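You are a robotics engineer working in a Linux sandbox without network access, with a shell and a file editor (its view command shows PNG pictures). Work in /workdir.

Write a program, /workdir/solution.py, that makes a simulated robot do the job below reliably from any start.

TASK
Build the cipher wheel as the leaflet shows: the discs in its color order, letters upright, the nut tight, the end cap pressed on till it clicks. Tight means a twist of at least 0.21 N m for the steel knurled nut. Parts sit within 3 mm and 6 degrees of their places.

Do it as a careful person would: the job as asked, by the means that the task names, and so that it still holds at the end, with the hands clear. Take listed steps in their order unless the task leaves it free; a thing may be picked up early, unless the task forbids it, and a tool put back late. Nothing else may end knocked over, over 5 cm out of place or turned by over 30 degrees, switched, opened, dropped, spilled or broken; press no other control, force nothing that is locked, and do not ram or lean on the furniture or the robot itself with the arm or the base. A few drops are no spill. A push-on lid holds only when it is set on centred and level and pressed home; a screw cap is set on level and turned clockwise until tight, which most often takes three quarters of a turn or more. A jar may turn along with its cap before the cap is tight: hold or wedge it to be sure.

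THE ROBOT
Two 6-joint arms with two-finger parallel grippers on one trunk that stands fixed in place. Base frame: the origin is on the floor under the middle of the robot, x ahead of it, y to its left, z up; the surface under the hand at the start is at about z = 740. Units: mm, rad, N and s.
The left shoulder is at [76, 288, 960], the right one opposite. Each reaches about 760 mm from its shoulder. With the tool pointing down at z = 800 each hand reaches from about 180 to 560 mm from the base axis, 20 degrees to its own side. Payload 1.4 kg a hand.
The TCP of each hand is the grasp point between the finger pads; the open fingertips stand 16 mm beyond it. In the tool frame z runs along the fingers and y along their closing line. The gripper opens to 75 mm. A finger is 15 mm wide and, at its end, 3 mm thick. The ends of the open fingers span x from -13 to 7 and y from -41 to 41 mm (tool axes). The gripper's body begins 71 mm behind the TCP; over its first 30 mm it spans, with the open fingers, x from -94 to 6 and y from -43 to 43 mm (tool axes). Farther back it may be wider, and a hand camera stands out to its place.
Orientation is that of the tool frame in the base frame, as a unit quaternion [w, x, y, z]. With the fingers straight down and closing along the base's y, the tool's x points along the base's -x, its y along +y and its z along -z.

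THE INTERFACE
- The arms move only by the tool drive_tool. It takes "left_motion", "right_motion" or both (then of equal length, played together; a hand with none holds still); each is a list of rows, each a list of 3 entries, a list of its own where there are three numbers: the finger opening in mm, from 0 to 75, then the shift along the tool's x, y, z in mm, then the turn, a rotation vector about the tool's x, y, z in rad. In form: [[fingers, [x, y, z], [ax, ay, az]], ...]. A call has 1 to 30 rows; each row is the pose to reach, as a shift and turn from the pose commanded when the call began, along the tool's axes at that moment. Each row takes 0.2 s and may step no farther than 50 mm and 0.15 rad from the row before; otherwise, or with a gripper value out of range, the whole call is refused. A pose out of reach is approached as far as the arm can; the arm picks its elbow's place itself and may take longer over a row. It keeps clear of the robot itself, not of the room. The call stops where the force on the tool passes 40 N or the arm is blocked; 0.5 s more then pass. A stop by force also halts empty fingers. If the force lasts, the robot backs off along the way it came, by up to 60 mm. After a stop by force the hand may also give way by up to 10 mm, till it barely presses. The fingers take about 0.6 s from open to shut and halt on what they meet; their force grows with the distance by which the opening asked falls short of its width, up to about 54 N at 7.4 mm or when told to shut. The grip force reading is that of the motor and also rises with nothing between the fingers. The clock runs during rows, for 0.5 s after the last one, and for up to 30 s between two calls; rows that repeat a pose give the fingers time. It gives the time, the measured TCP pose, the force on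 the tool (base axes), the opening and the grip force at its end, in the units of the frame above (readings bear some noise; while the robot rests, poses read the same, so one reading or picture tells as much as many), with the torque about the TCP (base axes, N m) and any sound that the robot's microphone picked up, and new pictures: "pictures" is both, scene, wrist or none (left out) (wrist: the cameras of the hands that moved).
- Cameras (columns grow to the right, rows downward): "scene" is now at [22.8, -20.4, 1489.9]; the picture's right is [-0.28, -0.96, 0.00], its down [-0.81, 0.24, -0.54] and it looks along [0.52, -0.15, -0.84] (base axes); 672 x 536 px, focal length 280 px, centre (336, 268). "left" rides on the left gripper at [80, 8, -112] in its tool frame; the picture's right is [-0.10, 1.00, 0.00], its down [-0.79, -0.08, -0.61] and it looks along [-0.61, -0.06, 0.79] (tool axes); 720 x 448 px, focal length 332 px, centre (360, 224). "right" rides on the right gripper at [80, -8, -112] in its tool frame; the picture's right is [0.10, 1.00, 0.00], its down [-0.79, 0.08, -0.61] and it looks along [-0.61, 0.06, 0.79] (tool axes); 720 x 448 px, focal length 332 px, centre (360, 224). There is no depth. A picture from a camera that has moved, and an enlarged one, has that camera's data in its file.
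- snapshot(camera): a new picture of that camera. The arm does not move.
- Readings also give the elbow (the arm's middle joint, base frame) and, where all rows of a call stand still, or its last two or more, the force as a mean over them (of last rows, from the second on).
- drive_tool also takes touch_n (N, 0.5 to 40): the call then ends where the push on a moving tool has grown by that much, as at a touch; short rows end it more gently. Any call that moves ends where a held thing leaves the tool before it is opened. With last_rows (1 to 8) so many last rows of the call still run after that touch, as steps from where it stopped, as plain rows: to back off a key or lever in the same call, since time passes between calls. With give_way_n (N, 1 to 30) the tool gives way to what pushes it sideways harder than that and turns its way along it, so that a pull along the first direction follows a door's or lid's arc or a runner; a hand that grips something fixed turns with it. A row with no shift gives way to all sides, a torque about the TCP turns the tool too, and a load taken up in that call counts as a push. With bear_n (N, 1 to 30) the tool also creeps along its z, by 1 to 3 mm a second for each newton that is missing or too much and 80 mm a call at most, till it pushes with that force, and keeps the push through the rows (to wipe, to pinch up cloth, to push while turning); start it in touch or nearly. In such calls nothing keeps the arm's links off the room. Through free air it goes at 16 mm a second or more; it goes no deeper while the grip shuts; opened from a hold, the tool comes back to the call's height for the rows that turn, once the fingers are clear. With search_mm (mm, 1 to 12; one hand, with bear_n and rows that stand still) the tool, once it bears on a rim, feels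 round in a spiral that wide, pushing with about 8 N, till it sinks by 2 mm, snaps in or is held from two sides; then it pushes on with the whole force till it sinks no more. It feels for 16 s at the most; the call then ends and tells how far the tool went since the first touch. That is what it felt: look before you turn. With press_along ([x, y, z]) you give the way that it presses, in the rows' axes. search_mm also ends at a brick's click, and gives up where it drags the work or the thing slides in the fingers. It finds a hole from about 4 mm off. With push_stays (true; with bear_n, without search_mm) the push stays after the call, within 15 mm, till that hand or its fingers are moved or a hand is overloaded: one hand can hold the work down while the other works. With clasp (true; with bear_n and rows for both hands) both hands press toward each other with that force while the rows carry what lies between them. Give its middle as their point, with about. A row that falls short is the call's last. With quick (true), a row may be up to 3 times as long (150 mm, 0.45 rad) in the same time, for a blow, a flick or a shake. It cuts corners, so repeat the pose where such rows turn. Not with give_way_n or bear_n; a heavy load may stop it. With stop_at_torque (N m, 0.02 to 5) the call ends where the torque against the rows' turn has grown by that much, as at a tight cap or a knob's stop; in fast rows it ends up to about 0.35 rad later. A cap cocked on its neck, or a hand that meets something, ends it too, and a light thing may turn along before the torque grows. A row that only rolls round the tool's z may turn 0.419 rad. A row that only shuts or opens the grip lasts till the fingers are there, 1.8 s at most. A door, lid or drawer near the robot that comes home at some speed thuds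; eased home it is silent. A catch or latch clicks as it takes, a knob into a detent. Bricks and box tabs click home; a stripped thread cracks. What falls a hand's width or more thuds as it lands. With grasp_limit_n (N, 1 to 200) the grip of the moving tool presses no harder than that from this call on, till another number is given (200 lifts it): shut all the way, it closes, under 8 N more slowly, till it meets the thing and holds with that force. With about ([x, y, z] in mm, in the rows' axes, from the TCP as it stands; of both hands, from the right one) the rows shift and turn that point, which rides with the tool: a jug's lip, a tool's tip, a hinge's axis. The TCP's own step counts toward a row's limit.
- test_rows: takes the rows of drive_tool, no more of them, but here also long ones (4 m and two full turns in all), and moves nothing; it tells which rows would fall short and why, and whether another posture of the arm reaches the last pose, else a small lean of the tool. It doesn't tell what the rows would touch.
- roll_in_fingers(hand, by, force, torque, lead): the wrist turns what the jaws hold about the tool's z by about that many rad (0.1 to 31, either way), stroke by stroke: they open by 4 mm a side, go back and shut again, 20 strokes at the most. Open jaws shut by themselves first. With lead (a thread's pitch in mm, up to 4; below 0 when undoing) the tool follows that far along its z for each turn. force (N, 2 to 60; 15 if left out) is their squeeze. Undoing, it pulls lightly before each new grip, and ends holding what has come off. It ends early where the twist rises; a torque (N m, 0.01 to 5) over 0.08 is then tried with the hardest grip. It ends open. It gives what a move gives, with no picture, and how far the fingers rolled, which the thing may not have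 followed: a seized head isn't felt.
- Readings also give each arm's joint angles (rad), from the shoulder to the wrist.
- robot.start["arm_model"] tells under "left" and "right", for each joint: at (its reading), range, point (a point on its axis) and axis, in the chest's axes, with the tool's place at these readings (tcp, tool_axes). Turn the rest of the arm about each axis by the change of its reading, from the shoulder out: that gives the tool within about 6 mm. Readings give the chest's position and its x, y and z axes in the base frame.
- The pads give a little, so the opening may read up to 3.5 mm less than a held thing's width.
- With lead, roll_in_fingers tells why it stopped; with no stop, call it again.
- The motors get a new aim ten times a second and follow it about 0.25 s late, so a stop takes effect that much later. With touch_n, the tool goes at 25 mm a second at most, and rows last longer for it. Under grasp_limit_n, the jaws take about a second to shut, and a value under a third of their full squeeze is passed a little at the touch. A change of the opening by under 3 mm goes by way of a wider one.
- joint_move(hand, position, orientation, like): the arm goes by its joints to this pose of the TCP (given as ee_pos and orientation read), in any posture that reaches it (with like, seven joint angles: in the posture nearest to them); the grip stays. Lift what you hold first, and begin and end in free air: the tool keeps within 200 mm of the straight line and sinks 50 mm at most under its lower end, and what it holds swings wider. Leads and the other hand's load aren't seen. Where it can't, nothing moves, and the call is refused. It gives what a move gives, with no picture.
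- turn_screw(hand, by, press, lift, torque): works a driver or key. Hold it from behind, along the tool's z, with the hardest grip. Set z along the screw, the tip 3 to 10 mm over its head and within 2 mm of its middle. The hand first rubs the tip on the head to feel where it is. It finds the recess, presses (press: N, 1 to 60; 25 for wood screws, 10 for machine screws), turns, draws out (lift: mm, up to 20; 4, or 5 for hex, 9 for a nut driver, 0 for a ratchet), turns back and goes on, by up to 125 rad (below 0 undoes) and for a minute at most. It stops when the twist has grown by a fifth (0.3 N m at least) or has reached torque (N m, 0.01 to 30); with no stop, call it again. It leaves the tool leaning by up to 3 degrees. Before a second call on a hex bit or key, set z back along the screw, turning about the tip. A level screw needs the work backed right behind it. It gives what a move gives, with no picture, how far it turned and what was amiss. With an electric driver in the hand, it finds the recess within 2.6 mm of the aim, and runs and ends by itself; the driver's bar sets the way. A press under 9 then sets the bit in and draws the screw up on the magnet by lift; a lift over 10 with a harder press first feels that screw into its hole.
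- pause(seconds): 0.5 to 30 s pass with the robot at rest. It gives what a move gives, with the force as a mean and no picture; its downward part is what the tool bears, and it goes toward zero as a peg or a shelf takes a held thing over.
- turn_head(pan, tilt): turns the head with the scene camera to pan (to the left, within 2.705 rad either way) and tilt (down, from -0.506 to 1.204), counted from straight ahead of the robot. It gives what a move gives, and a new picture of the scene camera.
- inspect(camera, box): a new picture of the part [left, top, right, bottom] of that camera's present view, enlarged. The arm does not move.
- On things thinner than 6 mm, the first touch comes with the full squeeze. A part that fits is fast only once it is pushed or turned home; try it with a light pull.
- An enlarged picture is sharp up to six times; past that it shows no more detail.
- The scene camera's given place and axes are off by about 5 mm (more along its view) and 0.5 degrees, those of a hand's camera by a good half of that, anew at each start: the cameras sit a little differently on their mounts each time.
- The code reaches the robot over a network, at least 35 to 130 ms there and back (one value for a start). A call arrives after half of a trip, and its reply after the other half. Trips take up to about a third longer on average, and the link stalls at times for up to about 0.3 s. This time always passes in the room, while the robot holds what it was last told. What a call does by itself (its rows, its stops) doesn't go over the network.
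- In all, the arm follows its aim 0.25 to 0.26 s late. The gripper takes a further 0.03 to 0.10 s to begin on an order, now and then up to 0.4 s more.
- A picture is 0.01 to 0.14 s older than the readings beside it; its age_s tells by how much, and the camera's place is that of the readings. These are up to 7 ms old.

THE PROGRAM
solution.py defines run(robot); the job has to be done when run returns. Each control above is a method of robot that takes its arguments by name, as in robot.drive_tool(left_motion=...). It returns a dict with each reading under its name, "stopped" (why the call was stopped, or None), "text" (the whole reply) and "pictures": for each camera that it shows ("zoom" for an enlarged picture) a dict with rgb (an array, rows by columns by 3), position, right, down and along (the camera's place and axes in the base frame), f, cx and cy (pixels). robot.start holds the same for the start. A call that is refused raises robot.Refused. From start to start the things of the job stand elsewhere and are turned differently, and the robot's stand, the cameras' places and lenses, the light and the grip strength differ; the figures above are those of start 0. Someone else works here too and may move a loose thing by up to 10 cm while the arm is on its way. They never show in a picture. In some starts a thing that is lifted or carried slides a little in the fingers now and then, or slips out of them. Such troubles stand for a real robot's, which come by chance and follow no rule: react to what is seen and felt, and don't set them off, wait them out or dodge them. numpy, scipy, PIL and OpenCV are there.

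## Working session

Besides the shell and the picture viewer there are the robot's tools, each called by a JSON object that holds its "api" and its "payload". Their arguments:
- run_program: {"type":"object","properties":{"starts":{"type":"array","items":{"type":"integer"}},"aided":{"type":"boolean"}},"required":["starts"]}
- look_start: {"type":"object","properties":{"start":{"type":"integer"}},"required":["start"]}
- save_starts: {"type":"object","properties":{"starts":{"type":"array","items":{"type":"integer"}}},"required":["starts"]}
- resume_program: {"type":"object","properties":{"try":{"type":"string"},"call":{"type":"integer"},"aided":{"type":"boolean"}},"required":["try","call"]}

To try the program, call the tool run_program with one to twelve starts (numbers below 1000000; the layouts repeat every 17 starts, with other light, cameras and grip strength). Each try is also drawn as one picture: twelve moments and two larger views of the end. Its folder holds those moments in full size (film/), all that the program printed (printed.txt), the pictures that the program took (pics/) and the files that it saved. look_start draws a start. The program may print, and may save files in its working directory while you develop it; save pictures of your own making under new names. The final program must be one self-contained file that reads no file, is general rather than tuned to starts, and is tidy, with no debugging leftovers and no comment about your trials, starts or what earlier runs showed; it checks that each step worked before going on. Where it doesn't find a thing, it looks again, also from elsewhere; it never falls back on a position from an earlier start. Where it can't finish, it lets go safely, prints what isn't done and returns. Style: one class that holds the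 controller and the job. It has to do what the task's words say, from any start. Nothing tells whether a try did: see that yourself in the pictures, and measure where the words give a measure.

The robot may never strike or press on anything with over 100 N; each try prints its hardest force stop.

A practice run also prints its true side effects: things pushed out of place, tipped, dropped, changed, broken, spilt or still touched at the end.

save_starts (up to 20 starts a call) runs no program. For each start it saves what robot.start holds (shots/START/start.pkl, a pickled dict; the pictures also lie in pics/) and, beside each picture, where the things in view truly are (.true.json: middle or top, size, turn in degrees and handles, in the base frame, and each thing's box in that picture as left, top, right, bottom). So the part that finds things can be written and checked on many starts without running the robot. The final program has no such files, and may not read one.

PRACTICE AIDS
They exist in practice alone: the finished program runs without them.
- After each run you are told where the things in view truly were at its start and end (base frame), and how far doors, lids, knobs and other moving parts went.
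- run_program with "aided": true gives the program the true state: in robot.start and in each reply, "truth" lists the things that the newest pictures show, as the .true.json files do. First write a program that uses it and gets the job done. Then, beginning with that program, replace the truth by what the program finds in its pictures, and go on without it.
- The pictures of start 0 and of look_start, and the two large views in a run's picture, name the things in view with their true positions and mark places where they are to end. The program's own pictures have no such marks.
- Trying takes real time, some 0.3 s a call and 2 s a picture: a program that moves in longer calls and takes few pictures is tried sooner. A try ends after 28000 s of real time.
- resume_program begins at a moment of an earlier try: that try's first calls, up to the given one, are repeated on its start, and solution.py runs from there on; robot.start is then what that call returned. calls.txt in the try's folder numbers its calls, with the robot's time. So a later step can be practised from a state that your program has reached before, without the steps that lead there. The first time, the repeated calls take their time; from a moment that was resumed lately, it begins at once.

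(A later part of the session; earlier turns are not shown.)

```bash
cd /workdir && sed -n 505,526p runs/032_start102/log.txt | cut -c1-230; echo ......; sed -n 735,790p runs/032_start102/log.txt | cut -c1-230; echo .....; sed -n 520,540p runs/032_start109/log.txt | cut -c1-230
```

```text
149 404.4      drive r 1  [385.8  -8.4 849.8] gap 20.0 F [-0.3, -0.1, 0.2] M [0.01, -0.02, 0.0]  
150 405.8      drive r 4  [385.8  -7.7 886.4] gap 20.0 F [0.1, 0.1, -1.4] M [-0.03, 0.02, 0.0]  
150 405.8  - confirm_seated second post right
150 405.8     locate_foot m 0.44 e 0.59 q 0.74 d [-0.  -0.9  0.4] yaw -0.1 lean [0.1 0.2] 1.7s
150 405.8     showing 0.48 0.0s
150 405.8 == add bridge
150 405.8  - require foot
150 405.8  - has_landed_well bridge
150 405.8  - fetch bridge
150 405.8  - require bridge
150 405.8     plan right cost 3.4 tilt 0 take yaw 76
151 413.2      drive r 18  [ 322.7 -213.6  840.4] gap 44.9 F [-0.4, -0.4, 0.2] M [-0.03, 0.0, -0.01]  
152 414.6      drive r 4  [ 341.9 -152.8  804.2] gap 44.9 F [-1.4, -0.8, -0.1] M [0.03, 0.03, 0.0]  
152 414.6     locate maple m 0.75 q 0.88 d [-2.3  2.  -3.5] yaw 0.1 lean [-0.3  0. ] 0.5s
152 414.6  - grasp right bridge
153 416.2      drive r 2  [ 339.3 -151.9  775.1] gap 44.9 F [0.4, -1.1, 0.9] M [0.02, 0.05, -0.02]  
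154 418.1      drive r 6 {'touch_n': 4} [ 338.6 -153.   756.5] gap 44.9 F [1.1, 1.0, 1.7] M [0.05, 0.06, -0.01] TOUCH row 6  
154 418.1     locate maple m 0.01 q 0.07 d [-5.1  2.4 -0. ] yaw -9.3 lean [ 0. -0.] 0.3s
155 419.7      drive r 2  [ 341.3 -151.8  759.3] gap 0.0 F [0.0, -0.3, 0.0] M [-0.02, -0.04, 0.0]  
155 419.7 !! grasp the fingers have not closed on the bridge
155 419.7 == back_off
156 421.1      drive r 1  [ 341.4 -151.7  759.3] gap 8.0 F [-0.3, -0.3, 0.0] M [-0.03, -0.02, 0.01]  
......
249 694.3     fit_held  m 0.30 q 0.76 d [-0.1 -0.  -0. ] rot [-0. -0.  0.] 0.2s
249 694.3     locate_foot m 0.35 e 0.59 q 0.67 d [ 0.8  0.4 -3.7] yaw -0.5 lean [-0.3 -0.3] 2.2s
249 694.3     OVER est [ -0.5   0.4 165.4] true [ -2.  -1. 167.] tilt 1 ERR [ 1.6  1.5 -1.6]
249 694.3  - line_up right end cap
250 698.1      drive r 4  [419.1 -36.6 910.8] gap 14.2 F [1.2, 1.4, 0.9] M [0.0, 0.0, -0.03]  
250 698.1     fit_held  m 0.27 q 0.76 d [ 0. -0. -0.] rot [-0.  0.  0.] 0.2s
250 698.1     locate_foot m 0.37 e 0.58 q 0.65 d [-0.   0.4  0.4] yaw 0.2 lean [ 0.  -0.1] 0.8s
250 698.1     OVER est [ -1.1   0.9 145.5] true [ -2.   0. 148.] tilt 1 ERR [ 1.   1.  -2.5]
251 700.2      drive r 2  [420.7 -37.  910.8] gap 14.2 F [-0.1, 0.8, 0.5] M [-0.04, -0.03, 0.02]  
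251 700.2     fit_held  m 0.26 q 0.72 d [-0.  0. -0.] rot [-0.  0.  0.] 0.2s
251 700.2     locate_foot m 0.36 e 0.58 q 0.62 d [ 0.9 -1.  -0.3] yaw -0.1 lean [-0. -0.] 0.8s
251 700.2     OVER est [ -0.2   1.6 145.8] true [ -1.   0. 148.] tilt 1 ERR [ 0.9  1.6 -2.2]
252 702.3      drive r 2  [421.3 -38.5 910.2] gap 14.2 F [-0.5, 0.2, 0.1] M [-0.02, 0.02, -0.04]  
252 702.3     fit_held  m 0.26 q 0.70 d [-0. -0. -0.] rot [-0.  0.  0.] 0.1s
252 702.3     locate_foot m 0.38 e 0.58 q 0.64 d [-0.  -0.2 -0.4] yaw -0.1 lean [-0. -0.] 0.7s
252 702.3     OVER est [  0.5   0.3 145.6] true [ -1.  -1. 147.] tilt 1 ERR [ 1.5  1.3 -1.4]
252 702.3  - lower_in right end cap
253 705.1      drive r 5 {'touch_n': 5} [422.1 -37.1 894.1] gap 14.2 F [1.2, 1.3, 0.7] M [-0.07, 0.07, 0.03] TOUCH row 5  ['heard: snap']
253 705.1  - press_cap right
253 705.1  - release right
254 706.1      drive r 1  [421.2 -38.2 894.2] gap 30.1 F [-0.5, 0.7, 0.9] M [-0.01, 0.04, -0.02]  
255 707.4      drive r 4  [421.5 -38.5 935.1] gap 30.1 F [0.6, 0.8, 0.1] M [0.02, 0.0, -0.01]  
255 707.4  - confirm_seated end cap right
255 707.4     locate_foot m 0.36 e 0.60 q 0.70 d [ 0.1 -1.1  0.2] yaw 0.1 lean [-0.1  0.2] 2.3s
255 707.4     showing 0.56 0.0s
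255 707.4  - look_at
256 711.5      drive r 5  [346.8 -94.3 976.2] gap 74.8 F [1.1, 0.6, 0.2] M [-0.02, -0.03, 0.01]  
256 711.5     locate_foot m 0.33 e 0.54 q 0.65 d [-0.1 -1.4 -1.7] yaw 0.6 lean [0.2 0.4] 2.5s
256 711.5     showing 0.47 0.0s
256 711.5  - look_at
257 715.4      drive r 3  [362.7 -81.4 978.1] gap 74.8 F [-0.6, -0.8, -0.4] M [-0.02, 0.01, -0.03]  
257 715.4     locate_foot m 0.34 e 0.55 q 0.65 d [-1.5  1.3 -0.1] yaw 0.2 lean [0.1 0. ] 2.3s
257 715.4     showing 0.49 0.0s
257 715.4 !! add the end cap is not seen in its place
257 715.4 == back_off
258 718.6      drive r 1  [362.8 -81.3 978.1] gap 74.8 F [-1.3, -1.8, -1.2] M [0.02, -0.03, -0.01]  
259 719.8      drive r 3  [ 363.   -82.1 1004.8] gap 74.8 F [-2.5, -2.3, -0.9] M [-0.01, 0.0, -0.04]  
259 719.8 == survey
260 724.2      drive r 16  [ 156.5 -439.   951.7] gap 74.8 F [0.2, 0.5, 0.5] M [0.02, -0.02, 0.0]  
263 725.3     search_table green 0.04@398,-21 0.4s
263 725.3     search_table green 0.04@687,-384 0.04@635,-402 1.0s
263 725.3     search_table grey 0.40@415,352 0.38@486,367 0.5s
263 725.3     search_table grey 0.75@511,-271 0.25@380,-402 1.0s
263 725.3     search_table white 0.08@400,5 0.05@369,-39 0.1s
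263 725.3     search_table white 0.06@399,8 0.01@404,20 0.1s
263 725.3 == add end cap
263 725.3  - require foot
263 725.3  - has_landed_well end cap
263 725.3  - confirm_seated end cap
263 725.3  - look_at
264 735.2      drive r 18  [380.7 -97.1 976.2] gap 74.8 F [-0.9, -0.6, -0.1] M [0.01, 0.0, -0.05]  
264 735.2     locate_foot m 0.36 e 0.56 q 0.65 d [-0.5  0.9  0.1] yaw -0.1 lean [-0.  -0.1] 2.4s
264 735.2     showing 0.56 0.0s
264 735.2  - look_at
265 740.3      drive r 10  [328.3 -49.4 977.1] gap 74.8 F [1.5, 0.3, -0.6] M [-0.02, 0.02, -0.02]  
265 740.3     locate_foot m 0.32 e 0.53 q 0.64 d [ 0.4 -0.4  0.6] yaw 0.1 lean [-0.1  0.1] 2.3s
.....
153 425.5     locate_foot m 0.35 e 0.66 q 0.76 d [1.  1.7 0.3] yaw -0.2 lean [0.1 0.1] 2.0s
153 425.5     showing 0.63 0.0s
153 425.5 == add nut
153 425.5  - require foot
153 425.5  - has_landed_well nut
153 425.5  - fetch nut
153 425.5  - require nut
153 425.5     plan left cost 2.0 tilt 20 take yaw -20
154 431.9      drive l 14  [561.  134.5 809.8] gap 52.1 F [-2.8, 1.6, 0.0] M [0.0, -0.03, 0.01]  
154 431.9     locate steel m 0.67 q 0.72 d [-0.   1.9  0.8] yaw 0.0 lean [-0.3 -0.1] 0.2s
154 431.9  - grasp left nut
155 433.0      drive l 2  [561.9 135.5 784.5] gap 52.1 F [-0.3, 0.4, 0.0] M [0.01, 0.01, -0.01]  
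156 435.1      drive l 7 {'touch_n': 4} [562.8 136.3 760.2] gap 52.1 F [-1.4, 0.8, 0.5] M [0.03, 0.02, 0.01] TOUCH row 7  
156 435.1     locate steel m 0.68 q 0.73 d [0.4 0.4 0.2] yaw 0.0 lean [-0.5  0. ] 0.2s
157 436.6      drive l 2  [560.5 136.7 763.5] gap 28.6 F [-3.6, 1.4, 0.0] M [-0.02, 0.0, -0.04]  
158 437.9      drive l 4  [560.5 138.1 789. ] gap 0.0 F [0.4, 0.9, -0.2] M [0.0, 0.0, -0.01]  
158 437.9 !! grasp the nut has slipped out of the fingers
158 437.9 == back_off
159 438.9      drive l 1  [561.1 138.1 791.4] gap 8.0 F [3.0, -1.1, -1.1] M [0.02, 0.04, -0.04]  
160 440.1      drive l 3  [562.6 138.5 814.9] gap 8.0 F [0.2, 0.5, -1.4] M [-0.05, 0.01, 0.02]  
160 440.1 == survey
```

```bash
cd /workdir && cat src/a_head.py && cat src/b_vision.py
```

```text
"""Builds the cipher wheel with two arms: discs, posts, bridge, nut and end cap on the foot.

The head camera finds the parts. A hand camera then measures each part before it is grasped, and
again, together with the foot, before it is set on. Lengths are in mm, angles in rad. A tool pose
is the vector (x, y, z, yaw, tilt, side); a part's origin is the middle of its underside.
"""
import math
from collections import namedtuple
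from functools import partial
from itertools import product
from types import SimpleNamespace

import cv2
import numpy as np
from scipy import ndimage
from scipy.spatial import ConvexHull, cKDTree
from scipy.spatial.transform import Rotation

DEGREE = math.pi / 180
UP = np.array([0.0, 0.0, 1.0])
TABLE = 740.0
SIDE = {"left": 1, "right": -1}

# The leaflet's order of the discs, from the foot up.
DISC_ORDER = ("blue", "yellow", "red", "white", "purple", "orange", "teal")

# Hue, hue tolerance, saturation range and brightness range of the surfaces.
COLOURS = {
    "blue": (216, 18, 0.40, 1.0, 0.10, 1.0),
    "yellow": (50, 11, 0.40, 1.0, 0.25, 1.0),
    "red": (3, 8, 0.42, 1.0, 0.20, 1.0),
    "white": (0, 180, 0.0, 0.25, 0.35, 1.0),
    "purple": (272, 25, 0.28, 1.0, 0.12, 1.0),
    "orange": (27, 8, 0.68, 1.0, 0.20, 1.0),
    "teal": (177, 16, 0.40, 1.0, 0.20, 1.0),
    "steel": (0, 180, 0.0, 0.27, 0.10, 1.0),
    "maple": (47, 14, 0.15, 0.56, 0.30, 1.0),
    "green": (128, 48, 0.12, 0.60, 0.06, 0.60),
    "brass": (36, 20, 0.70, 1.0, 0.10, 1.0),
    "gold": (41, 11, 0.45, 1.0, 0.15, 1.0),
    "grey": (0, 180, 0.0, 0.32, 0.12, 0.75),
}

# An upright cylinder (size: radius) or box (size: half length, half width), centred at x on the
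# part's long axis. Holes in its top are (x, radius); bevel rounds its (lower, upper) rim; bands are
# the colours of its side, from the bottom up.
Solid = namedtuple("Solid", "low high size colour x holes bevel bands", defaults=(0.0, (), (0.0, 0.0), ()))

PLATE_TOP, AXLE_TOP, DISC_HEIGHT, TENON, POST_SPAN, HOLDER_SPAN = 16.6, 140.5, 12.0, 9.6, 40.0, 24.0
PLATE = Solid(0, PLATE_TOP, (60, 40), "green", holes=((-POST_SPAN, 4), (POST_SPAN, 4)))
HOLDER = Solid(0, 16, (45, 17), "grey", holes=((-HOLDER_SPAN, 4), (HOLDER_SPAN, 4)))
DISC = Solid(0, DISC_HEIGHT, (24,), None, holes=((0, 4.3),), bevel=(1.0, 1.0))
BRIDGE = Solid(0, 10, (52, 12), "maple", holes=((-POST_SPAN, 4.3), (0, 4.3), (POST_SPAN, 4.3)))
NUT = Solid(3.4, 14, (14.4,), "steel", holes=((0, 4.4),))
CAP = Solid(0, 20, (7.7,), "white", bevel=(0.0, 6.8))
POST = (Solid(TENON, 95.6, (6.8,), "brass"), Solid(0, TENON, (3.9,), None, bevel=(3.0, 0.0)),
        Solid(95.6, 106.3, (3.9,), "gold", bevel=(0.0, 3.0)))
# What shows of a post that stands in a hole.
SET_POST = (POST[0], POST[2]._replace(colour=None))
POST_MIDDLE = 52.6 * UP
# The leaflet stands like a tent: its printed leaf, how that leans, and how far the prop reaches behind the ridge.
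LEAF, LEAF_SLOPE, LEAF_PROP = Solid(-1, 0, (153, 210), "white"), 60 * DEGREE, 42.0

# Heights above the foot's underside.
POST_SEAT, BRIDGE_SEAT, THREAD_BOTTOM, NUT_SEAT, THREAD_TOP, CAP_SEAT = 7.0, 103.4, 110.4, 113.4, 120.5, 131.0
# The axle would meet the palm if a disc were carried lower; from here it slides down.
DISC_RELEASE = 66.0
# The nut is let go just above the thread: in a firm grip, it would jolt the foot as it takes.
NUT_RELEASE = THREAD_TOP + 6
# A part arrives this far above where it goes in.
HOVER = 18.0
# A part that leans more than this is grasped across its slope.
ASLANT = 0.2
# The tool's greatest tilt while a post in the fingers stands on the table.
STEEPEST = 62 * DEGREE
NUT_LEAD = 1.25
# In N m: the twist that counts as tight, and what the wrist's friction adds to its reading.
NUT_TWIST, WRIST_FRICTION = 0.21, 0.07

# Points of the tool: the middle of the pads near their ends, the ends' corners, and corners of the open hand.
PAD = np.array([-2.0, 0.0, 10.0])
FINGERTIPS = np.array([[6.0, 0.0, 16.0], [-8.0, 0.0, 16.0]])
HAND = np.array([(x, sign * y, z) for sign in (-1, 1) for x, y, z in (
    (7, 42, 16), (-13, 42, 16), (7, 50, -14), (-28, 50, -14), (7, 62, -28), (-60, 64, -28), (-94, 64, -66),
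    (112, 32, -98), (112, 32, -140))], float)
# The hand camera's place, and the angle between the fingers and its line of sight to their ends.
CAMERA, CAMERA_SLANT = np.array([80.0, 0.0, -112.0]), 32 * DEGREE
# The front and the top of the robot's stand.
STAND_FRONT, STAND_TOP = 166.0, 856.0


# ---------------------------------------------------------------- geometry

def turned(vector):
    return Rotation.from_rotvec(vector).as_matrix()


def unit(vectors):
    return vectors / np.maximum(np.linalg.norm(vectors, axis=-1, keepdims=True), 1e-9)


def wrapped(angle, period=2 * math.pi):
    return (angle + period / 2) % period - period / 2


def grid(*axes):
    return np.stack(np.meshgrid(*axes, indexing="ij"), -1).reshape(-1, len(axes)).astype(float)


def spread(half, step):
    return np.arange(-(half // step), half // step + 1) * float(step)


def shortfall(values, wanted):
    return np.maximum(1 - values / wanted, 0) ** 2


def frame(origin, yaw=0.0, axes=None):
    return SimpleNamespace(origin=np.array(origin, float), axes=turned(yaw * UP) if axes is None else axes)


def to_world(place, points):
    return place.origin + np.asarray(points, float) @ place.axes.T


def to_local(place, points):
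    return (np.asarray(points, float) - place.origin) @ place.axes


def placed_in(place, inner):
    """The place of something that is given in another place's axes."""
    return frame(to_world(place, inner.origin), axes=place.axes @ inner.axes)


def seen_from(place, other):
    return frame(to_local(place, other.origin), axes=place.axes.T @ other.axes)


def yaw_of(place):
    return math.atan2(-place.axes[0, 1], place.axes[1, 1])


def lean_of(place):
    return math.acos(min(place.axes[2, 2], 1.0))


def moved(solids, height, x=0.0):
    return [s._replace(low=s.low + height, high=s.high + height, x=s.x + x) for s in solids]


def box_distance(*excess):
    """Signed distance from a box, given how far the points lie outside it along each axis."""
    outside = np.sqrt(sum(np.maximum(e, 0) ** 2 for e in excess))
    return outside + np.minimum(np.maximum.reduce(excess), 0)


def solid_distance(solid, points):
    x, y, z = points[..., 0] - solid.x, points[..., 1], points[..., 2]
    height = np.maximum(solid.low - z, z - solid.high)
    if len(solid.size) == 2:
        return box_distance(abs(x) - solid.size[0], abs(y) - solid.size[1], height)
    bevel = np.where(z > (solid.low + solid.high) / 2, solid.bevel[1], solid.bevel[0])
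    return box_distance(np.hypot(x, y) - solid.size[0] + bevel, height + bevel) - bevel


def circle(x, z, radius, angles=np.linspace(0, 2 * math.pi, 49)):
    return np.stack(np.broadcast_arrays(x + radius * np.cos(angles), radius * np.sin(angles), z), -1)


def outline(solid, z):
    if len(solid.size) == 1:
        return [circle(solid.x, z, solid.size[0])]
    a, b = solid.size
    corners = np.array([[a, b, z], [-a, b, z], [-a, -b, z], [a, -b, z], [a, b, z]]) + [solid.x, 0, 0]
    return [corners[i:i + 2] for i in range(4)]


def along(lines, spacing):
    """Evenly spaced points on the lines, and the lines' directions there."""
    points, tangents = [], []
    for line in lines:
        run = np.r_[0, np.cumsum(np.linalg.norm(np.diff(line, axis=0), axis=1))]
        count = max(2 if len(line) == 2 else 7, round(run[-1] / spacing))
        at = (np.arange(count) + 0.5) * run[-1] / count
        before, after = (np.stack([np.interp(at + d, run, c) for c in line.T], -1) for d in (-0.2, 0.2))
        points.append((before + after) / 2)
        tangents.append(unit(after - before))
    return np.vstack(points), np.vstack(tangents)


def edge_lines(solid, eye):
    """The lines on which a solid shows edges to the eye; with no eye, those of its top face."""
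    holes = [circle(solid.x + x, solid.high, radius) for x, radius in solid.holes]
    if eye is None:
        return outline(solid, solid.high - solid.bevel[1]) + holes
    if len(solid.size) == 2:
        top, bottom = outline(solid, solid.high), outline(solid, solid.low)
        return top + bottom + holes + [np.array([a[0], b[0]]) for a, b in zip(top, bottom)]
    radius, (lower, upper) = solid.size[0], solid.bevel
    towards, distance = math.atan2(eye[1], eye[0] - solid.x), math.hypot(eye[1], eye[0] - solid.x)
    half = math.acos(min(radius / max(distance, 1e-3), 0.99))
    near, far = towards + np.linspace(-half, half, 25), towards + np.linspace(half, 2 * math.pi - half, 25)
    lines = [circle(solid.x, np.array([solid.low + lower, solid.high - upper]), radius, a) for a in near[[0, -1]]]
    for angles, z, bevel in ((near, solid.low + lower, lower), (far, solid.high - upper, upper)):
        slope = np.arctan2(radius - distance * np.cos(angles - towards), eye[2] - z)
        lines.append(circle(solid.x, z + bevel * np.sin(slope), radius - bevel + bevel * np.cos(slope), angles))
    if upper < radius / 2:
        lines.append(circle(solid.x, solid.high - upper, radius, near))
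    seams = np.linspace(solid.low, solid.high, len(solid.bands) + 1)[1:-1]
    return lines + holes + [circle(solid.x, z, radius, near) for z in seams]


def unhidden(points, eye, solids):
    rays = np.float32(points[:, None] + unit(eye - points)[:, None] * np.r_[1:12:1.5, 12:150:4][:, None])
    return np.all([solid_distance(solid, rays).min(1) > -0.25 for solid in solids], axis=0)


def face_points(solid):
    """Points of a solid that show its colour."""
    if len(solid.size) == 2:
        return grid(np.linspace(-0.85, 0.85, 6) * solid.size[0] + solid.x,
                    np.array([-0.6, 0.6]) * solid.size[1], [solid.high])
    if solid.holes:
        return circle(solid.x, solid.high, 0.62 * solid.size[0], np.arange(10) * math.pi / 5)
    return grid([solid.x], [0], np.linspace(0.7 * solid.low + 0.3 * solid.high, solid.high - 3, 6))


def surface_points(solids, spacing=7.0):
    points = []
    for solid in solids:
        ring = along(outline(solid, 0), min(spacing, solid.size[0]))[0]
        points += [ring + z * UP for z in np.arange(solid.high, solid.low, -spacing)]
        points.append((ring + [solid.x, 0, 0])[::2] / 2 + solid.high * UP)
    return np.vstack(points)


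# ---------------------------------------------------------------- pictures

def make_view(picture):
    """A picture with its camera, its colours and the direction of its edges.

    clear marks the pixels that can be used; screens lists (solids, place) of things that may hide others.
    """
    left, _, right = np.linalg.svd(np.array([picture["right"], picture["down"], picture["along"]], float).T)
    rgb = np.asarray(picture["rgb"], np.float32) / 255
    lab = cv2.GaussianBlur(cv2.cvtColor(rgb, cv2.COLOR_RGB2Lab), (0, 0), 0.7)
    gx, gy = cv2.Sobel(lab, cv2.CV_32F, 1, 0) / 8, cv2.Sobel(lab, cv2.CV_32F, 0, 1) / 8
    xx, yy, xy = (gx * gx).sum(2), (gy * gy).sum(2), (gx * gy).sum(2)
    contrast = np.sqrt(xx + yy) + 1e-3
    grain = np.dstack([xx - yy, 2 * xy]) / (contrast * (contrast + 2.5))[..., None]
    return SimpleNamespace(
        origin=np.array(picture["position"], float), axes=left @ right, focal=picture["f"],
        centre=np.array([picture["cx"], picture["cy"]]) - 0.5, rgb=rgb, lab=lab, contrast=contrast,
        hsv=cv2.cvtColor(cv2.GaussianBlur(rgb, (0, 0), 1.0), cv2.COLOR_RGB2HSV), grain=grain,
        clear=np.pad(np.ones(np.subtract(contrast.shape, 4), np.uint8), 2), screens=[])


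def project(view, points, shifts=None):
    """The pixels of the points; with shifts, one row of them for each shift."""
    local = to_local(view, points)
    if shifts is not None:
        local = (shifts @ view.axes).astype(np.float32)[:, None] + local.astype(np.float32)
    return view.centre.astype(local.dtype) + local[..., :2] * (view.focal / np.maximum(local[..., 2:], 1.0))


def on_level(view, pixels, z):
    rays = np.c_[(np.asarray(pixels, float) - view.centre) / view.focal, np.ones(len(pixels))] @ view.axes.T
    return view.origin + rays * (z - view.origin[2]) / np.minimum(rays[:, 2:], -0.05)


def pixels_at(image, pixels):
    """The image's values at the nearest pixels, and zero outside it."""
    shape, count = pixels.shape[:-1], pixels.size // 2
    rows = np.resize(pixels.astype(np.float32, copy=False), (count // 1024 + 1, 1024, 2))
    values = cv2.remap(image, rows, None, cv2.INTER_NEAREST)
    return values.reshape(-1, *image.shape[2:])[:count].reshape(shape + image.shape[2:])


def paint_hull(image, view, points, value, margin=0):
    hull = cv2.convexHull(np.clip(project(view, points), -5000, 5000).astype(np.int32))
    cv2.fillConvexPoly(image, hull, value)
    if margin:
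        cv2.polylines(image, [hull], True, value, 2 * margin)


def colour_match(hsv, colour):
    """How well the pixels fit the colour, from 0 to 1. Glare pales a colour and turns warm hues toward yellow."""
    hue, tolerance, least, most, darkest, brightest = COLOURS[colour]
    hues, saturations, values = np.moveaxis(hsv, -1, 0)
    glare = np.clip((values - 0.94) / 0.04, 0, 1)
    hues, paled = hues - glare * np.interp(hues, [10, 40, 62, 70], [0, 10, 10, 0]), 1 - 0.6 * glare
    excess = np.maximum.reduce([
        (abs(wrapped(hues - hue, 360)) - tolerance) / 5,
        (least * paled - saturations) / 0.1, (saturations - most * (1 if least else paled)) / 0.1,
        (darkest - values) / 0.05, (values - brightest) / 0.1])
    return np.clip(1 - excess, 0, 1)


def edge_match(view, grain, points, tangents, shifts=np.zeros((1, 3))):
    """For each shift, how well the points lie on edges that run along their tangents, from -1 to 1."""
    pixels = project(view, points, shifts)
    du, dv = np.moveaxis(project(view, points + tangents, shifts) - pixels, -1, 0)
    found = pixels_at(grain, pixels)
    return ((found[..., 0] * (dv * dv - du * du) - found[..., 1] * 2 * du * dv) / (du * du + dv * dv + 1e-9)).mean(1)


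def past_stand(eyes, points):
    """How far in front of the robot's stand the lines of sight pass."""
    share = np.clip((STAND_TOP - points[..., 2]) / np.maximum(eyes[..., 2] - points[..., 2], 1), 0, 1)
    return points[..., 0] + share * (eyes[..., 0] - points[..., 0]) - STAND_FRONT


def in_sight(view, points):
    seen = (pixels_at(view.clear, project(view, points)) > 0) & (past_stand(view.origin, points) > 3)
    for solids, place in view.screens:
        seen &= unhidden(to_local(place, points), to_local(place, view.origin), solids)
    return seen


def visible_edges(view, solids, place, pixel_spacing):
    """Points and tangents of the edges in view, and the share of them that lies in the clear picture."""
    eye = to_local(place, view.origin)
    spacing = pixel_spacing * np.linalg.norm(eye - solids[0].high * UP) / view.focal
    points, tangents = along([line for solid in solids for line in edge_lines(solid, eye)], spacing)
    facing = unhidden(points, eye, solids)
    keep = facing & in_sight(view, to_world(place, points))
    return points[keep], tangents[keep], keep.sum() / max(facing.sum(), 1)


def shown_colour(view, solid, place):
    """How well the solid shows its colour; below zero for a disc that plainly shows another disc's."""
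    points = to_world(place, face_points(solid))
    hsv = pixels_at(view.hsv, project(view, points[in_sight(view, points)]))
    if not len(hsv):
        return 0.0
    rivals = DISC_ORDER if solid.size == DISC.size else [solid.colour]
    scores = {colour: colour_match(hsv, colour).mean() for colour in rivals}
    return max(3 * scores[solid.colour] - 2 * max(scores.values()), -0.5)


def scan(view, solids, origins, yaws, count, apart, axes=np.eye(3), blur=2.0, top_only=False, least_colour=0.0):
    """The places, among all origins and yaws, at which the solids match the picture best."""
    if not len(origins):
        return []
    grain = cv2.GaussianBlur(view.grain, (0, 0), blur) * view.clear[..., None]
    shade = (colour_match(view.hsv, solids[0].colour) * view.clear).astype(np.float32)
    scores = np.zeros((len(yaws), len(origins)))
    for score, yaw in zip(scores, yaws):
        place = frame(origins.mean(0), axes=axes @ turned(yaw * UP))
        if top_only:
            points, tangents = along(edge_lines(solids[0], None), sum(solids[0].size) / 6)
        else:
            points, tangents, _ = visible_edges(view, solids, place, 4)
            keep = slice(None, None, len(points) // 300 + 1)
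            points, tangents = points[keep], tangents[keep]
        if not len(points):
            continue
        colour = pixels_at(shade, project(view, face_points(solids[0]) @ place.axes.T, origins)).mean(1)
        likely = colour >= least_colour
        if likely.any():
            score[likely] = 0.3 * colour[likely] + edge_match(
                view, grain, points @ place.axes.T, tangents @ place.axes.T, origins[likely])
    places, best = [], scores.max(0)
    while len(places) < count and best.max() > 0:
        k = best.argmax()
        places.append(frame(origins[k], axes=axes @ turned(yaws[scores[:, k].argmax()] * UP)))
        best[np.linalg.norm(origins - origins[k], axis=1) < apart] = 0
    return places


def nearest_edges(view, pixels, normals, width):
    """The offset along each normal to the likeliest edge, and how far that edge can be trusted."""
    steps = np.arange(-math.ceil(2.5 * width) - 2, math.ceil(2.5 * width) + 2.1, 0.5)
    at = (pixels[:, None] + normals[:, None] * steps[:, None]).astype(np.float32)
    values = cv2.remap(view.lab, at[..., 0], at[..., 1], cv2.INTER_LINEAR, borderMode=cv2.BORDER_REPLICATE)
    slope, steps = np.linalg.norm(values[:, 4:] - values[:, :-4], axis=2), steps[2:-2]
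    before, here, after = slope[:, :-2], slope[:, 1:-1], slope[:, 2:]
    trust = here ** 2 / (here ** 2 + 36) * (here >= before) * (here > after) * pixels_at(view.clear, at[:, 3:-3])
    best = np.argmax(trust * here ** 0.3 * np.exp(-(steps[1:-1] / (2 * width)) ** 2), axis=1)
    before, here, after, trust = (a[np.arange(len(best)), best] for a in (before, here, after, trust))
    return steps[1:-1][best] + 0.25 * (before - after) / np.minimum(before - 2 * here + after, -1e-6), trust


def fit_edges(view, edges, guess, doubt, start, widths, pivot=None, doubt_axes=np.eye(3)):
    """Moves a model from start until its edges lie on the picture's.

    doubt holds how far the guess may be off: three shifts, and three turns about the pivot, along
    doubt_axes. The result carries its share of matched edges as quality.
    """
    doubt = np.array(doubt, float)
    pivot = np.zeros(3) if pivot is None else to_local(guess, pivot)
    place = frame(start.origin, axes=start.axes)
    place.quality = 0.0
    for width in widths if len(edges[0]) >= 8 else ():
        points, tangents, centre = to_world(place, edges[0]), edges[1] @ place.axes.T, to_world(place, pivot)
        pixels, depth = project(view, points), to_local(view, points)[:, 2:]
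        normals = unit(project(view, points + 0.1 * tangents) - pixels)[:, ::-1] * [1, -1]
        offsets, trust = nearest_edges(view, pixels, normals, width)
        pull = np.c_[normals * view.focal, -(normals * (pixels - view.centre)).sum(1)] / depth @ view.axes.T
        jacobian = np.c_[pull @ doubt_axes, np.cross(points - centre, pull) @ doubt_axes] * doubt
        so_far = np.r_[(centre - to_world(guess, pivot)) @ doubt_axes,
                       Rotation.from_matrix(place.axes @ guess.axes.T).as_rotvec() @ doubt_axes] / doubt
        step = np.zeros(6)
        for scale in (1.5, 1, 0.7, 0.5, 0.5, 0.5):
            weights = trust / (1 + ((offsets - jacobian @ step) / (scale * width)) ** 2) ** 2 / width ** 2
            information = jacobian.T @ (jacobian * weights[:, None]) + np.eye(6)
            step = np.linalg.solve(information, jacobian.T @ (weights * offsets) - so_far)
        place.axes = turned(doubt_axes @ (step * doubt)[3:]) @ place.axes
        place.origin = centre + doubt_axes @ (step * doubt)[:3] - place.axes @ pivot
        place.quality = float(np.mean(trust * (abs(offsets - jacobian @ step) < 1)))
    return place


def fit_solids(view, solids, guess, doubt, start, **options):
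    """Fits the solids coarsely, then finely. The result tells how well its edges fit, and with colours, as match."""
    place = start
    for widths in ((3, 2, 1.4), (1.4, 1, 1)):
        points, tangents, share = visible_edges(view, solids, place, 3)
        place = fit_edges(view, (points, tangents), guess, doubt, place, widths, **options)
    place.edges = place.match = 0.0
    if place.quality:
        place.edges = edge_match(view, view.grain, to_world(place, points), tangents @ place.axes.T)[0]
        colours = np.mean([shown_colour(view, solid, place) for solid in solids if solid.colour])
        place.match = place.edges * (0.4 + 0.6 * colours) * min(1, 0.3 + 1.2 * share)
    return place
```

```bash
cd /workdir && cat src/c_find.py; cat tools/crop.py; cat tools/dbg.py; ls tools
```

```text
# ---------------------------------------------------------------- finding things

def table_mask(view):
    """Pixels of bare table: wide, smooth regions in the table's main colour, glare and shade included."""
    middle = pixels_at(view.hsv, project(view, grid(np.arange(380, 640, 8), spread(320, 8), [TABLE])))
    hue, saturation = np.median(middle[:, :2], axis=0)
    wood = (abs(wrapped(view.hsv[..., 0] - hue, 360)) < 11) & (view.hsv[..., 1] > 0.5 * saturation)
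    regions, count = ndimage.label(view.contrast < 1.6 + 0.035 * view.lab[..., 0])
    index = np.arange(count + 1)
    good = (np.bincount(regions.ravel()) > 1200) & (ndimage.mean(wood, regions, index) > 0.6) & (index > 0)
    table = ndimage.binary_dilation(good[regions], iterations=3, mask=wood | good[regions])
    return ndimage.binary_closing(table, iterations=2).astype(np.uint8)


def table_outline(view, table):
    """The table's convex outline, as rows (a, b, c) with a x + b y + c <= 0 inside.

    Its legs look like its top, so its front edge is the line along which most of it begins.
    """
    rim = np.argwhere(table > ndimage.binary_erosion(table))[:, ::-1]
    xs, ys = np.arange(120, 460, 2), np.arange(-350, 450, 10)
    bare = pixels_at(table, project(view, grid(xs, ys, [TABLE]))).reshape(len(xs), len(ys))
    fronts, lines = np.where(bare.any(0), xs[bare.argmax(0)], np.inf), grid(spread(0.2, 0.005), xs)
    slope, offset = lines[shortfall(abs(lines[:, :1] * ys + lines[:, 1:] - fronts), 8).sum(1).argmax()]
    return np.vstack([ConvexHull(on_level(view, rim, TABLE)[:, :2]).equations, [-1, slope, offset]])


def depth_inside(outline_rows, points):
    return -(points[:, :2] @ outline_rows[:, :2].T + outline_rows[:, 2]).max(1)


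def clutter_points(view, table, outline_rows):
    """Points on the highest things that could stand where the picture shows no bare table."""
    xs, ys, heights = np.arange(180, 800, 10), spread(700, 10), np.arange(0, 290, 12)
    ground = grid(xs, ys, [TABLE])
    covered = pixels_at(1 - table, project(view, heights[:, None] * UP, ground))
    levels = (np.cumprod(covered, axis=1).sum(1) * (depth_inside(outline_rows, ground) > 4)).reshape(len(xs), len(ys))
    filled = levels[..., None] > np.arange(len(heights))
    i, j, k = np.nonzero(filled & ~ndimage.binary_erosion(filled))
    return np.c_[xs[i], ys[j], TABLE + heights[k]].astype(float)


def leaflet_points(view):
    """Points all over the leaflet, which is found by its printed leaf; none if that is not plain to see."""
    rise, half_length = LEAF.size[0] * math.sin(LEAF_SLOPE), LEAF.size[1] + 5
    origins = grid(np.arange(260, 640, 5), spread(700, 5), [TABLE + rise])
    white = cv2.blur(colour_match(view.hsv, LEAF.colour).astype(np.float32), (41, 41))
    origins = origins[pixels_at(white, project(view, origins)) > 0.6]
    slopes = turned(np.outer(spread(20, 2) * DEGREE, UP)) @ turned([0, -LEAF_SLOPE, 0])
    starts = [start for axes in slopes for start in scan(view, [LEAF], origins, [0.0], 1, 9, axes, 1.5, True, 0.4)]
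    fits = [fit_solids(view, [LEAF], start, [5, 5, 1, 0.002, 0.002, 0.03], start) for start in starts]
    leaf = max(fits, key=lambda place: place.match, default=None)
    if leaf is None or leaf.match < 0.45:
        return np.zeros((0, 3))
    front, ridge = to_world(leaf, np.outer([-1, 1], [LEAF.size[0], 0, 0]))
    prop = ridge - 2 * rise * UP + LEAF_PROP * unit(leaf.axes[:, 0] * [1, 1, 0])
    profile = np.vstack([ridge, along([np.array([front, ridge, prop, front])], 10)[0]])
    return (profile[:, None] + np.outer(np.linspace(-half_length, half_length, 44), leaf.axes[:, 1])).reshape(-1, 3)


def standing(seen, earlier):
    """The place seen, stood on the map's table; of two like ends, the same one stays in front as earlier."""
    yaw = yaw_of(earlier or seen)
    return frame([*seen.origin[:2], TABLE], yaw + wrapped(yaw_of(seen) - yaw, math.pi))


def sloping(seen):
    """The place of a round thing, spun about its axis so that its x runs down the slope."""
    x, y, _ = seen.axes[:, 2]
    return frame(seen.origin, axes=turned(math.atan2(y, x) * UP) @ turned([0, lean_of(seen), 0]))


def paint_solids(image, view, solids, place, value, margin):
    for solid in solids:
        paint_hull(image, view, to_world(place, np.vstack(outline(solid, solid.low) + outline(solid, solid.high))),
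                   value, margin)


def is_angular(solids):
    return len(solids[0].size) == 2


def search_table(view, solids, origins, count=4):
    """Candidates for a thing that stands on the table at one of the origins; a post may also lie there."""
    main = solids[0]
    if main is POST[0]:
        return search_post(view, origins)
    shade = (colour_match(view.hsv, main.colour) * view.clear).astype(np.float32)
    probe = circle(0, main.high, 0.75 * main.size[-1], np.arange(8) * math.pi / 4)
    origins = origins[pixels_at(shade, project(view, probe, origins)).mean(1) > 0.4]
    yaws, turn = (np.arange(0, 180, 6) * DEGREE, 0.1) if is_angular(solids) else ([0.0], 1e-4)
    places = scan(view, solids, origins, yaws, count, max(main.size[-1], 12), top_only=True, least_colour=0.4)
    return [fit_solids(view, solids, place, [4, 4, 1, 1e-4, 1e-4, turn], place) for place in places]


def search_post(view, origins):
    body = POST[0]
    top_view = Solid(0, body.size[0], ((body.high - body.low) / 2, body.size[0]), "gold")
    guesses = scan(view, POST, origins, [0.0], 2, 12)
    for box in search_table(view, [top_view], origins):
        axes = box.axes @ turned([0, math.pi / 2, 0])
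        guesses.append(frame(to_world(box, top_view.high * UP) - axes @ POST_MIDDLE, axes=axes))
    return [fit_solids(view, POST, guess, [4, 4, 1, 0.01, 0.01, 0.1], guess, pivot=to_world(guess, POST_MIDDLE))
            for guess in guesses]


def locate(view, solids, guess, reach, rise, lean):
    """The best fit of a thing within reach of its guessed place, and within rise of that height."""
    yaws = spread(8, 4) * DEGREE if is_angular(solids) else [0.0]
    turn = 0.1 if is_angular(solids) or lean_of(guess) > ASLANT else 1e-4
    origins = guess.origin + grid(spread(reach, 2.5), spread(reach, 2.5), spread(rise, 4))
    starts = [guess] + scan(view, solids, origins, yaws, 2 if reach < 10 else 3, 5, guess.axes)
    doubt = [reach, reach, rise, lean, lean, turn]
    fits = [fit_solids(view, solids, guess, doubt, start) for start in starts]
    return max(fits, key=lambda place: place.match / (1 + 3 * abs(wrapped(yaw_of(place) - yaw_of(guess)))))


def locate_foot(view, solids, guess, reach, rise, lean):
    """The best fit of the foot. Its many like edges call for starts at several leans toward the camera."""
    origins = guess.origin + grid(spread(reach, 2.5), spread(reach, 2.5), spread(rise, 4))
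    leans, starts = np.outer(spread(2 * lean, 1.4 * DEGREE), unit(view.axes[:, 0] * [1, 1, 0])), [guess]
    for axes in turned(leans) @ guess.axes:
        starts += scan(view, solids, origins, spread(8, 4) * DEGREE, 1 + 2 // len(leans), 5, axes, blur=1.3)
    fits = [fit_solids(view, solids, guess, [reach, reach, rise, lean, lean, 0.1], start) for start in starts]
    return max(fits, key=lambda place: place.edges / (1 + abs(wrapped(yaw_of(place) - yaw_of(guess)))))


def locate_fallen(view, solids, guess, reach):
    """The best fit of a thing that has been dropped: it may lie on others or lean on them."""
    if solids[0] is POST[0]:
        return locate_fallen_post(view, guess, reach)
    leans = np.vstack([np.zeros(3), circle(0, 0, 0.3, np.arange(6) * math.pi / 3)])
    fits = [locate(view, solids, frame(guess.origin, axes=turned(lean) @ guess.axes), reach, 16, 0.1) for lean in leans]
    return max(fits, key=lambda place: place.match - 0.25 * lean_of(place))


def locate_fallen_post(view, guess, reach):
    middle, leans = to_world(guess, POST_MIDDLE), grid(spread(0.3, 0.074), spread(0.3, 0.074), [0])
    middles = middle + grid(spread(reach, 2), spread(reach, 2), spread(16, 4))
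    starts = [guess]
    for axes in guess.axes @ turned(leans[np.linalg.norm(leans, axis=1) < 0.31]):
        lowest = middles[:, 2] - abs(axes[2, 2]) * POST_MIDDLE[2] - TABLE
        starts += scan(view, POST, middles[lowest > -2] - axes @ POST_MIDDLE, [0.0], 1, 5, axes, blur=1.3)
    starts.sort(key=lambda start: -showing(view, POST, start))
    fits = [fit_solids(view, POST, start, [3, 3, 2, 0.04, 0.04, 0.04], start, pivot=to_world(start, POST_MIDDLE))
            for start in [guess] + starts[:8]]
    return max(fits, key=lambda place: place.match - 0.25 * np.linalg.norm(place.axes[:, 2] - guess.axes[:, 2]))


def showing(view, solids, place):
    """How well the picture shows the edges of the solids at that place."""
    points, tangents, _ = visible_edges(view, solids, place, 2)
    if len(points) < 8:
        return 0.0
    grain = cv2.GaussianBlur(view.grain, (0, 0), 0.8)
    return edge_match(view, grain, to_world(place, points), tangents @ place.axes.T)[0]


def foot_solids(discs=(), posts=(), bridge=False, nut=None, cap=False):
    """The foot with what has been set on it; nut is the height of the nut's underside."""
    solids, top = [PLATE], PLATE_TOP + DISC_HEIGHT * len(discs)
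    if discs:
        solids.append(DISC._replace(low=PLATE_TOP, high=top, colour=discs[-1], bands=tuple(discs)))
    for x in posts:
        solids += moved(SET_POST, POST_SEAT, x)
    if bridge:
        solids += moved([BRIDGE], BRIDGE_SEAT)
        top = solids[-1].high
    if nut is not None:
        solids += moved([NUT._replace(colour=None)], nut)
        top = solids[-1].high
    for low, high in ((top, THREAD_BOTTOM), (max(top, THREAD_BOTTOM), THREAD_TOP)):
        if low < high:
            solids.append(Solid(low, high, (4,), None))
    solids.append(Solid(max(top, THREAD_TOP), AXLE_TOP, (2.9,), None, bevel=(0.0, 2.6)))
    return solids + (moved([CAP._replace(colour=None)], CAP_SEAT) if cap else [])


def holder_solids(slots):
    return [HOLDER] + [s for x in slots for s in moved(SET_POST, HOLDER.high - TENON, x)]


def hide_hand(view, tool, half_gap, front_only=False):
    """Marks the pixels that the hand covers; with front_only, those in front of what it holds."""
    pieces = [[(6, 0, 16), (6, 2.5, 16), (6, 8, -14), (6, 0, -14)],
              [(6, 0, -14), (6, 8, -14), (6, 24, -47), (6, 24, -66), (6, 0, -66)]]
    if not front_only:
        pieces[0] += [(-8, 0, 16), (-28, 0, -14)]
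        pieces[1] += [(-28, 0, -14), (-70, 0, -66)]
    for sign in (-1, 1):
        for piece in pieces:
            paint_hull(view.clear, view, to_world(tool, np.add(piece, [0, half_gap, 0]) * [1, sign, 1]), 0, 2)
    paint_hull(view.clear, view, to_world(tool, grid([-94, 8], [-60, 60], [-62, -100])), 0)


def fit_fingertips(view, tool, half_gap):
    """Where the picture shows the tool to be, judged by the outline of its fingertips."""
    tip = np.array([(6, 5.6, 0), (6, 2.8, 15.5), (6, 0.3, 15.5), (-8, 0.3, 15.5), (-25, 0.3, -10)]) + [0, half_gap, 0]
    edges = along([tip[i:i + 2] * [1, sign, 1] for i in range(4) for sign in (-1, 1)], 0.8)
    origins = to_world(tool, grid(*[spread(8, 1)] * 3))
    grain = cv2.GaussianBlur(view.grain, (0, 0), 1)
    best = edge_match(view, grain, edges[0] @ tool.axes.T, edges[1] @ tool.axes.T, origins).argmax()
    start = frame(origins[best], axes=tool.axes)
    return fit_edges(view, edges, tool, [3, 3, 3, 0.004, 0.004, 0.004], start, (2, 1.4, 1, 1))


def fit_held(view, tool, solids, guess, doubt):
    """Where the held part is: within doubt of the guess, unless it has plainly slid in the fingers."""
    options = {"pivot": to_world(tool, PAD), "doubt_axes": tool.axes}
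    kept = fit_solids(view, solids, guess, doubt * np.array([1, 0.6, 0.7, 0.008, 0.015, 0.015]), guess, **options)
    origins = guess.origin + grid(spread(10, 1.5), [0], spread(12, 1.5)) @ tool.axes.T
    fits = [fit_solids(view, solids, guess, [5, 0.6, 5, 0.01, 0.1, 0.015], start, **options)
            for start in [guess] + scan(view, solids, origins, [0.0], 2, 5, guess.axes, blur=1.5)]
    slid = max(fits, key=lambda place: place.match)
    kept.slid, slid.slid = False, True
    return slid if slid.match > 1.1 * kept.match + 0.08 else kept


def seek_post_ends(view, tool, guess):
    """The held post moved so that both its ends lie on the picture's; its long sides tell little of that."""
    body, axis, steps = POST[0], guess.axes[:, 2], spread(14, 0.25)
    across = unit(np.cross(tool.axes[:, 1], axis))
    grain = cv2.GaussianBlur(view.grain, (0, 0), 0.8)
    points, tangents, _ = visible_edges(view, POST, guess, 1)
    tangents, offsets, matches = tangents @ guess.axes.T, np.zeros(2), np.zeros(2)
    for k, height in enumerate((body.low, body.high)):
        end = (abs(points[:, 2] - height) < 12) & (abs(tangents @ tool.axes[:, 1]) > 0.5)
        if end.sum() < 6:
            continue
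        rim, shifts = to_world(guess, points[end]), steps[:, None] * across
        scores = edge_match(view, grain, rim, tangents[end], shifts)
        for by, weight in ((4, 0.5), (-4, -0.5)) if height == body.low else ():
            colours = pixels_at(view.hsv, project(view, rim + by * axis, shifts))
            scores += weight * colour_match(colours, body.colour).mean(1)
        scores /= 1 + (steps / 12) ** 2
        if scores.max() > 0.15:
            offsets[k], matches[k] = steps[scores.argmax()], scores.max()
    swing = turned(np.cross(axis, across) * (offsets[1] - offsets[0]) / (body.high - body.low))
    place = frame(guess.origin + offsets[0] * across, axes=swing @ guess.axes)
    place.origin -= body.low * (place.axes[:, 2] - axis)
    place.match, place.slid = matches.mean(), abs(offsets).max() > 6
    return place


def fit_held_post(view, tool, solids, guess, doubt):
    """Where a held post is, near the guess."""
    start, axis = seek_post_ends(view, tool, guess), guess.axes[:, 2]
    across = unit(np.cross(tool.axes[:, 1], axis))
    place = fit_edges(view, visible_edges(view, solids, start, 1.5)[:2], guess, [doubt, 0.6, 1.5, 0.01, 0.03, 0.01],
                      start, (1.4, 1, 1), to_world(tool, PAD), np.c_[across, np.cross(axis, across), axis])
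    place.slid = start.slid
    return place


def find_swung_post(view, tool, before):
    """Where a post is that may have swung far about the pads."""
    pad, down = to_world(tool, PAD), -before.axes[:, 2] @ tool.axes
    swings = turned(np.outer(np.arange(-100, 71, 10) * DEGREE - math.atan2(down[0], down[2]), tool.axes[:, 1]))
    places = [seek_post_ends(view, tool, frame(pad + swing @ (before.origin - pad), axes=swing @ before.axes))
              for swing in swings]
    return max(places, key=lambda place: showing(view, POST, place) + 0.5 * place.match)
exec(open('/workdir/tools/dbg.py').read())
# crop.py run:n run:n ... : enlarged middle of hand pictures with fits
ims=[];cache={}
raw='-r' in sys.argv
for a in [a for a in sys.argv[1:] if ':' in a]:
    run,n=a.split(':'); n=int(n)
    ev=cache.setdefault(run,None) or loadviews('runs/'+run); cache[run]=ev
    es=[e for e in ev if e.n==n and e.name in('locate','locate_foot','fit_held','fit_held_post')]
    view=mkview(es[-1]); im=canvas(view,2)
    if not raw:
      for e in es:
        v=mkview(e)
        if e.name.startswith('locate'): show(im,v,e.args[0],e.result)
        else: show(im,v,e.args[1],e.result,(0,255,255))
    im=np.ascontiguousarray(im[60:700,480:1000]); cv2.putText(im,a[4:],(5,20),0,.7,(255,255,0),2); ims.append(im)
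while len(ims)%3: ims.append(ims[0]*0)
save('view/p1.png',np.vstack([np.hstack(ims[i:i+3]) for i in range(0,len(ims),3)]))
import sys,pickle,glob,json,time,numpy as np,cv2,math
np.set_printoptions(precision=2,suppress=True,linewidth=170)
for f in sorted(glob.glob('/workdir/src/[a-y]_*.py')): exec(compile(open(f).read(),f,'exec'))
def load(d):
    out=[]
    with open(d+'/log.pkl','rb') as f:
        while True:
            try: out.append(pickle.load(f))
            except EOFError: return out
def canvas(view,scale=2):
    im=(view.rgb*255).astype(np.uint8)
    return cv2.resize(im,None,fx=scale,fy=scale,interpolation=cv2.INTER_CUBIC)
def dots(img,view,P,col=(255,0,255),r=12):
    scale=img.shape[0]/view.rgb.shape[0]
    for u in (project(view,P)+.5)*scale-.5:
        if abs(u).max()<1e4: cv2.circle(img,(int(u[0]*16),int(u[1]*16)),r,col,-1,cv2.LINE_AA,4)
def show(img,view,solids,place,col=(255,0,255)):
    dots(img,view,to_world(place,visible_edges(view,solids,place,3)[0]),col)
def save(f,img): cv2.imwrite(f,img[...,::-1])
def qm(q): return Rotation.from_quat([q[1],q[2],q[3],q[0]]).as_matrix()
def unplain(x):
    if isinstance(x,tuple) and len(x)==2 and x[0]=='Solid': return Solid(*x[1])
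    if isinstance(x,list): return [unplain(v) for v in x]
    return x
def loadviews(d):
    out=[]
    with open(d+'/views.pkl','rb') as f:
        while True:
            try: n,name,v,a,r,truth=pickle.load(f)
            except EOFError: return out
            out.append(SimpleNamespace(n=n,name=name,v=v,args=unplain(a),result=r,truth=truth,dir=d))
def mkview(e):
    v=e.v; rgb=cv2.imread(e.dir+'/views/'+v['file'])[...,::-1]
    view=make_view(dict(rgb=rgb,right=v['axes'][:,0],down=v['axes'][:,1],along=v['axes'][:,2],position=v['origin'],f=v['focal'],cx=v['centre'][0]+.5,cy=v['centre'][1]+.5))
    view.clear=np.unpackbits(v['clear'])[:view.clear.size].reshape(view.clear.shape).copy()
    view.screens=[(unplain(a),b) for a,b in v.get('screens',[])]
    return view
axle.py
bench.py
bias.py
body.py
body2.py
body3.py
body4.py
body5.py
cl.py
col.py
colours.py
colours2.py
colours3.py
crop.py
crop2.py
d1.py
dbg.py
dims.py
ed.py
f1.py
f2.py
f3.py
h1.py
held.py
kin0.py
layouts.py
leafbench.py
leafhit.py
lg.sh
loc.py
lying.py
lying2.py
lying3.py
mkbench.py
mock.py
mont.py
neg.py
nutjolt.py
over.py
p1.py
p2.py
p3.py
postfit.py
replay.py
s1.py
seatbench.py
seatbench2.py
seatbench3.py
seatshow.py
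sec.sh
selw.py
showbench.py
slide.py
slips.py
swing.py
t1.py
t2.py
t3.py
tw.py
```

```bash
cd /workdir && python3 tools/crop.py 032_start102:152 032_start102:154 032_start102:255 032_start102:256 032_start102:257 032_start109:156 && sed -n 526,560p runs/032_start102/log.txt | cut -c1-200
```

```text
156 421.1      drive r 1  [ 341.4 -151.7  759.3] gap 8.0 F [-0.3, -0.3, 0.0] M [-0.03, -0.02, 0.01]  
157 422.2      drive r 3  [ 340.3 -153.3  784.3] gap 8.0 F [0.7, 0.5, -0.7] M [0.0, -0.03, -0.01]  
157 422.2 == survey
158 427.5      drive r 18  [ 200.2 -407.1  939.9] gap 8.0 F [0.9, -0.4, 0.9] M [-0.02, -0.01, 0.03]  
159 428.9      drive r 4  [ 159.8 -438.5  949.5] gap 8.0 F [-0.1, 0.3, -0.2] M [-0.04, 0.01, 0.02]  
162 430.0     search_table green 0.24@421,-28 0.4s
162 430.0     search_table green 0.54@418,-34 0.04@651,-366 1.0s
162 430.0     search_table grey 0.42@415,352 0.38@485,367 0.5s
162 430.0     search_table grey 0.75@511,-271 0.26@408,-369 1.0s
162 430.0     search_table maple  0.0s
162 430.0     search_table maple 0.76@329,-242 0.40@331,-234 0.3s
162 430.0     search_table steel 0.81@347,31 0.39@588,525 0.2s
162 430.0     search_table steel 0.82@347,31 0.21@378,-375 0.2s
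162 430.0     search_table white 0.77@375,97 0.50@489,253 0.2s
162 430.0     search_table white 0.77@375,97 0.16@373,-446 0.2s
162 430.0 == add bridge
162 430.0  - require foot
162 430.0  - has_landed_well bridge
162 430.0  - fetch bridge
162 430.0  - require bridge
162 430.0     plan right cost 5.9 tilt 5 take yaw 76
163 441.5      drive r 18  [ 306.8 -275.8  836.3] gap 45.1 F [0.2, 0.9, 0.8] M [-0.04, 0.04, -0.01]  
164 442.9      drive r 4  [ 328.1 -251.2  803.6] gap 45.1 F [-0.2, -0.3, 0.3] M [0.03, 0.0, -0.04]  
164 442.9     locate maple m 0.74 q 0.90 d [-2.8  0.5 -0.8] yaw 0.0 lean [-0.9  0.4] 0.6s
164 442.9     locate maple m 0.72 q 0.89 d [-3.   0.7 -1.1] yaw -0.6 lean [ 0.6 -0.3] 0.5s
164 442.9     locate maple m 0.70 q 0.85 d [-4.1  0.5 -0.4] yaw -0.8 lean [ 7.5 -1.3] 0.6s
164 442.9     locate maple m 0.55 q 0.63 d [-4.3  1.3 -3.3] yaw 1.1 lean [9.4 6.5] 0.5s
164 442.9     locate maple m 0.56 q 0.64 d [-2.8  0.1 -2.6] yaw -0.5 lean [ 1.6 10.8] 0.6s
164 442.9     locate maple m 0.73 q 0.90 d [-2.7  0.5 -0.8] yaw -0.7 lean [-1.1  0.5] 0.6s
164 442.9     locate maple m 0.74 q 0.90 d [-2.7  0.5 -0.9] yaw 1.3 lean [-1.1  0.3] 0.6s
164 442.9  - grasp right bridge
165 447.7      drive r 2  [ 329.1 -249.7  775.1] gap 45.1 F [-0.3, 0.6, 0.9] M [-0.03, 0.0, -0.01]  
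166 449.5      drive r 6 {'touch_n': 4} [ 329.1 -250.   756.2] gap 45.1 F [0.2, 0.4, 0.3] M [-0.03, 0.0, -0.01] TOUCH row 6  
166 449.5     locate maple m 0.56 q 0.89 d [-0.6 -0.2 -0.2] yaw -0.3 lean [-0.1  0.2] 0.2s
167 451.0      drive r 2  [ 327.  -249.9  758.2] gap 23.6 F [0.3, 0.2, -0.7] M [-0.03, 0.01, 0.02]  
```

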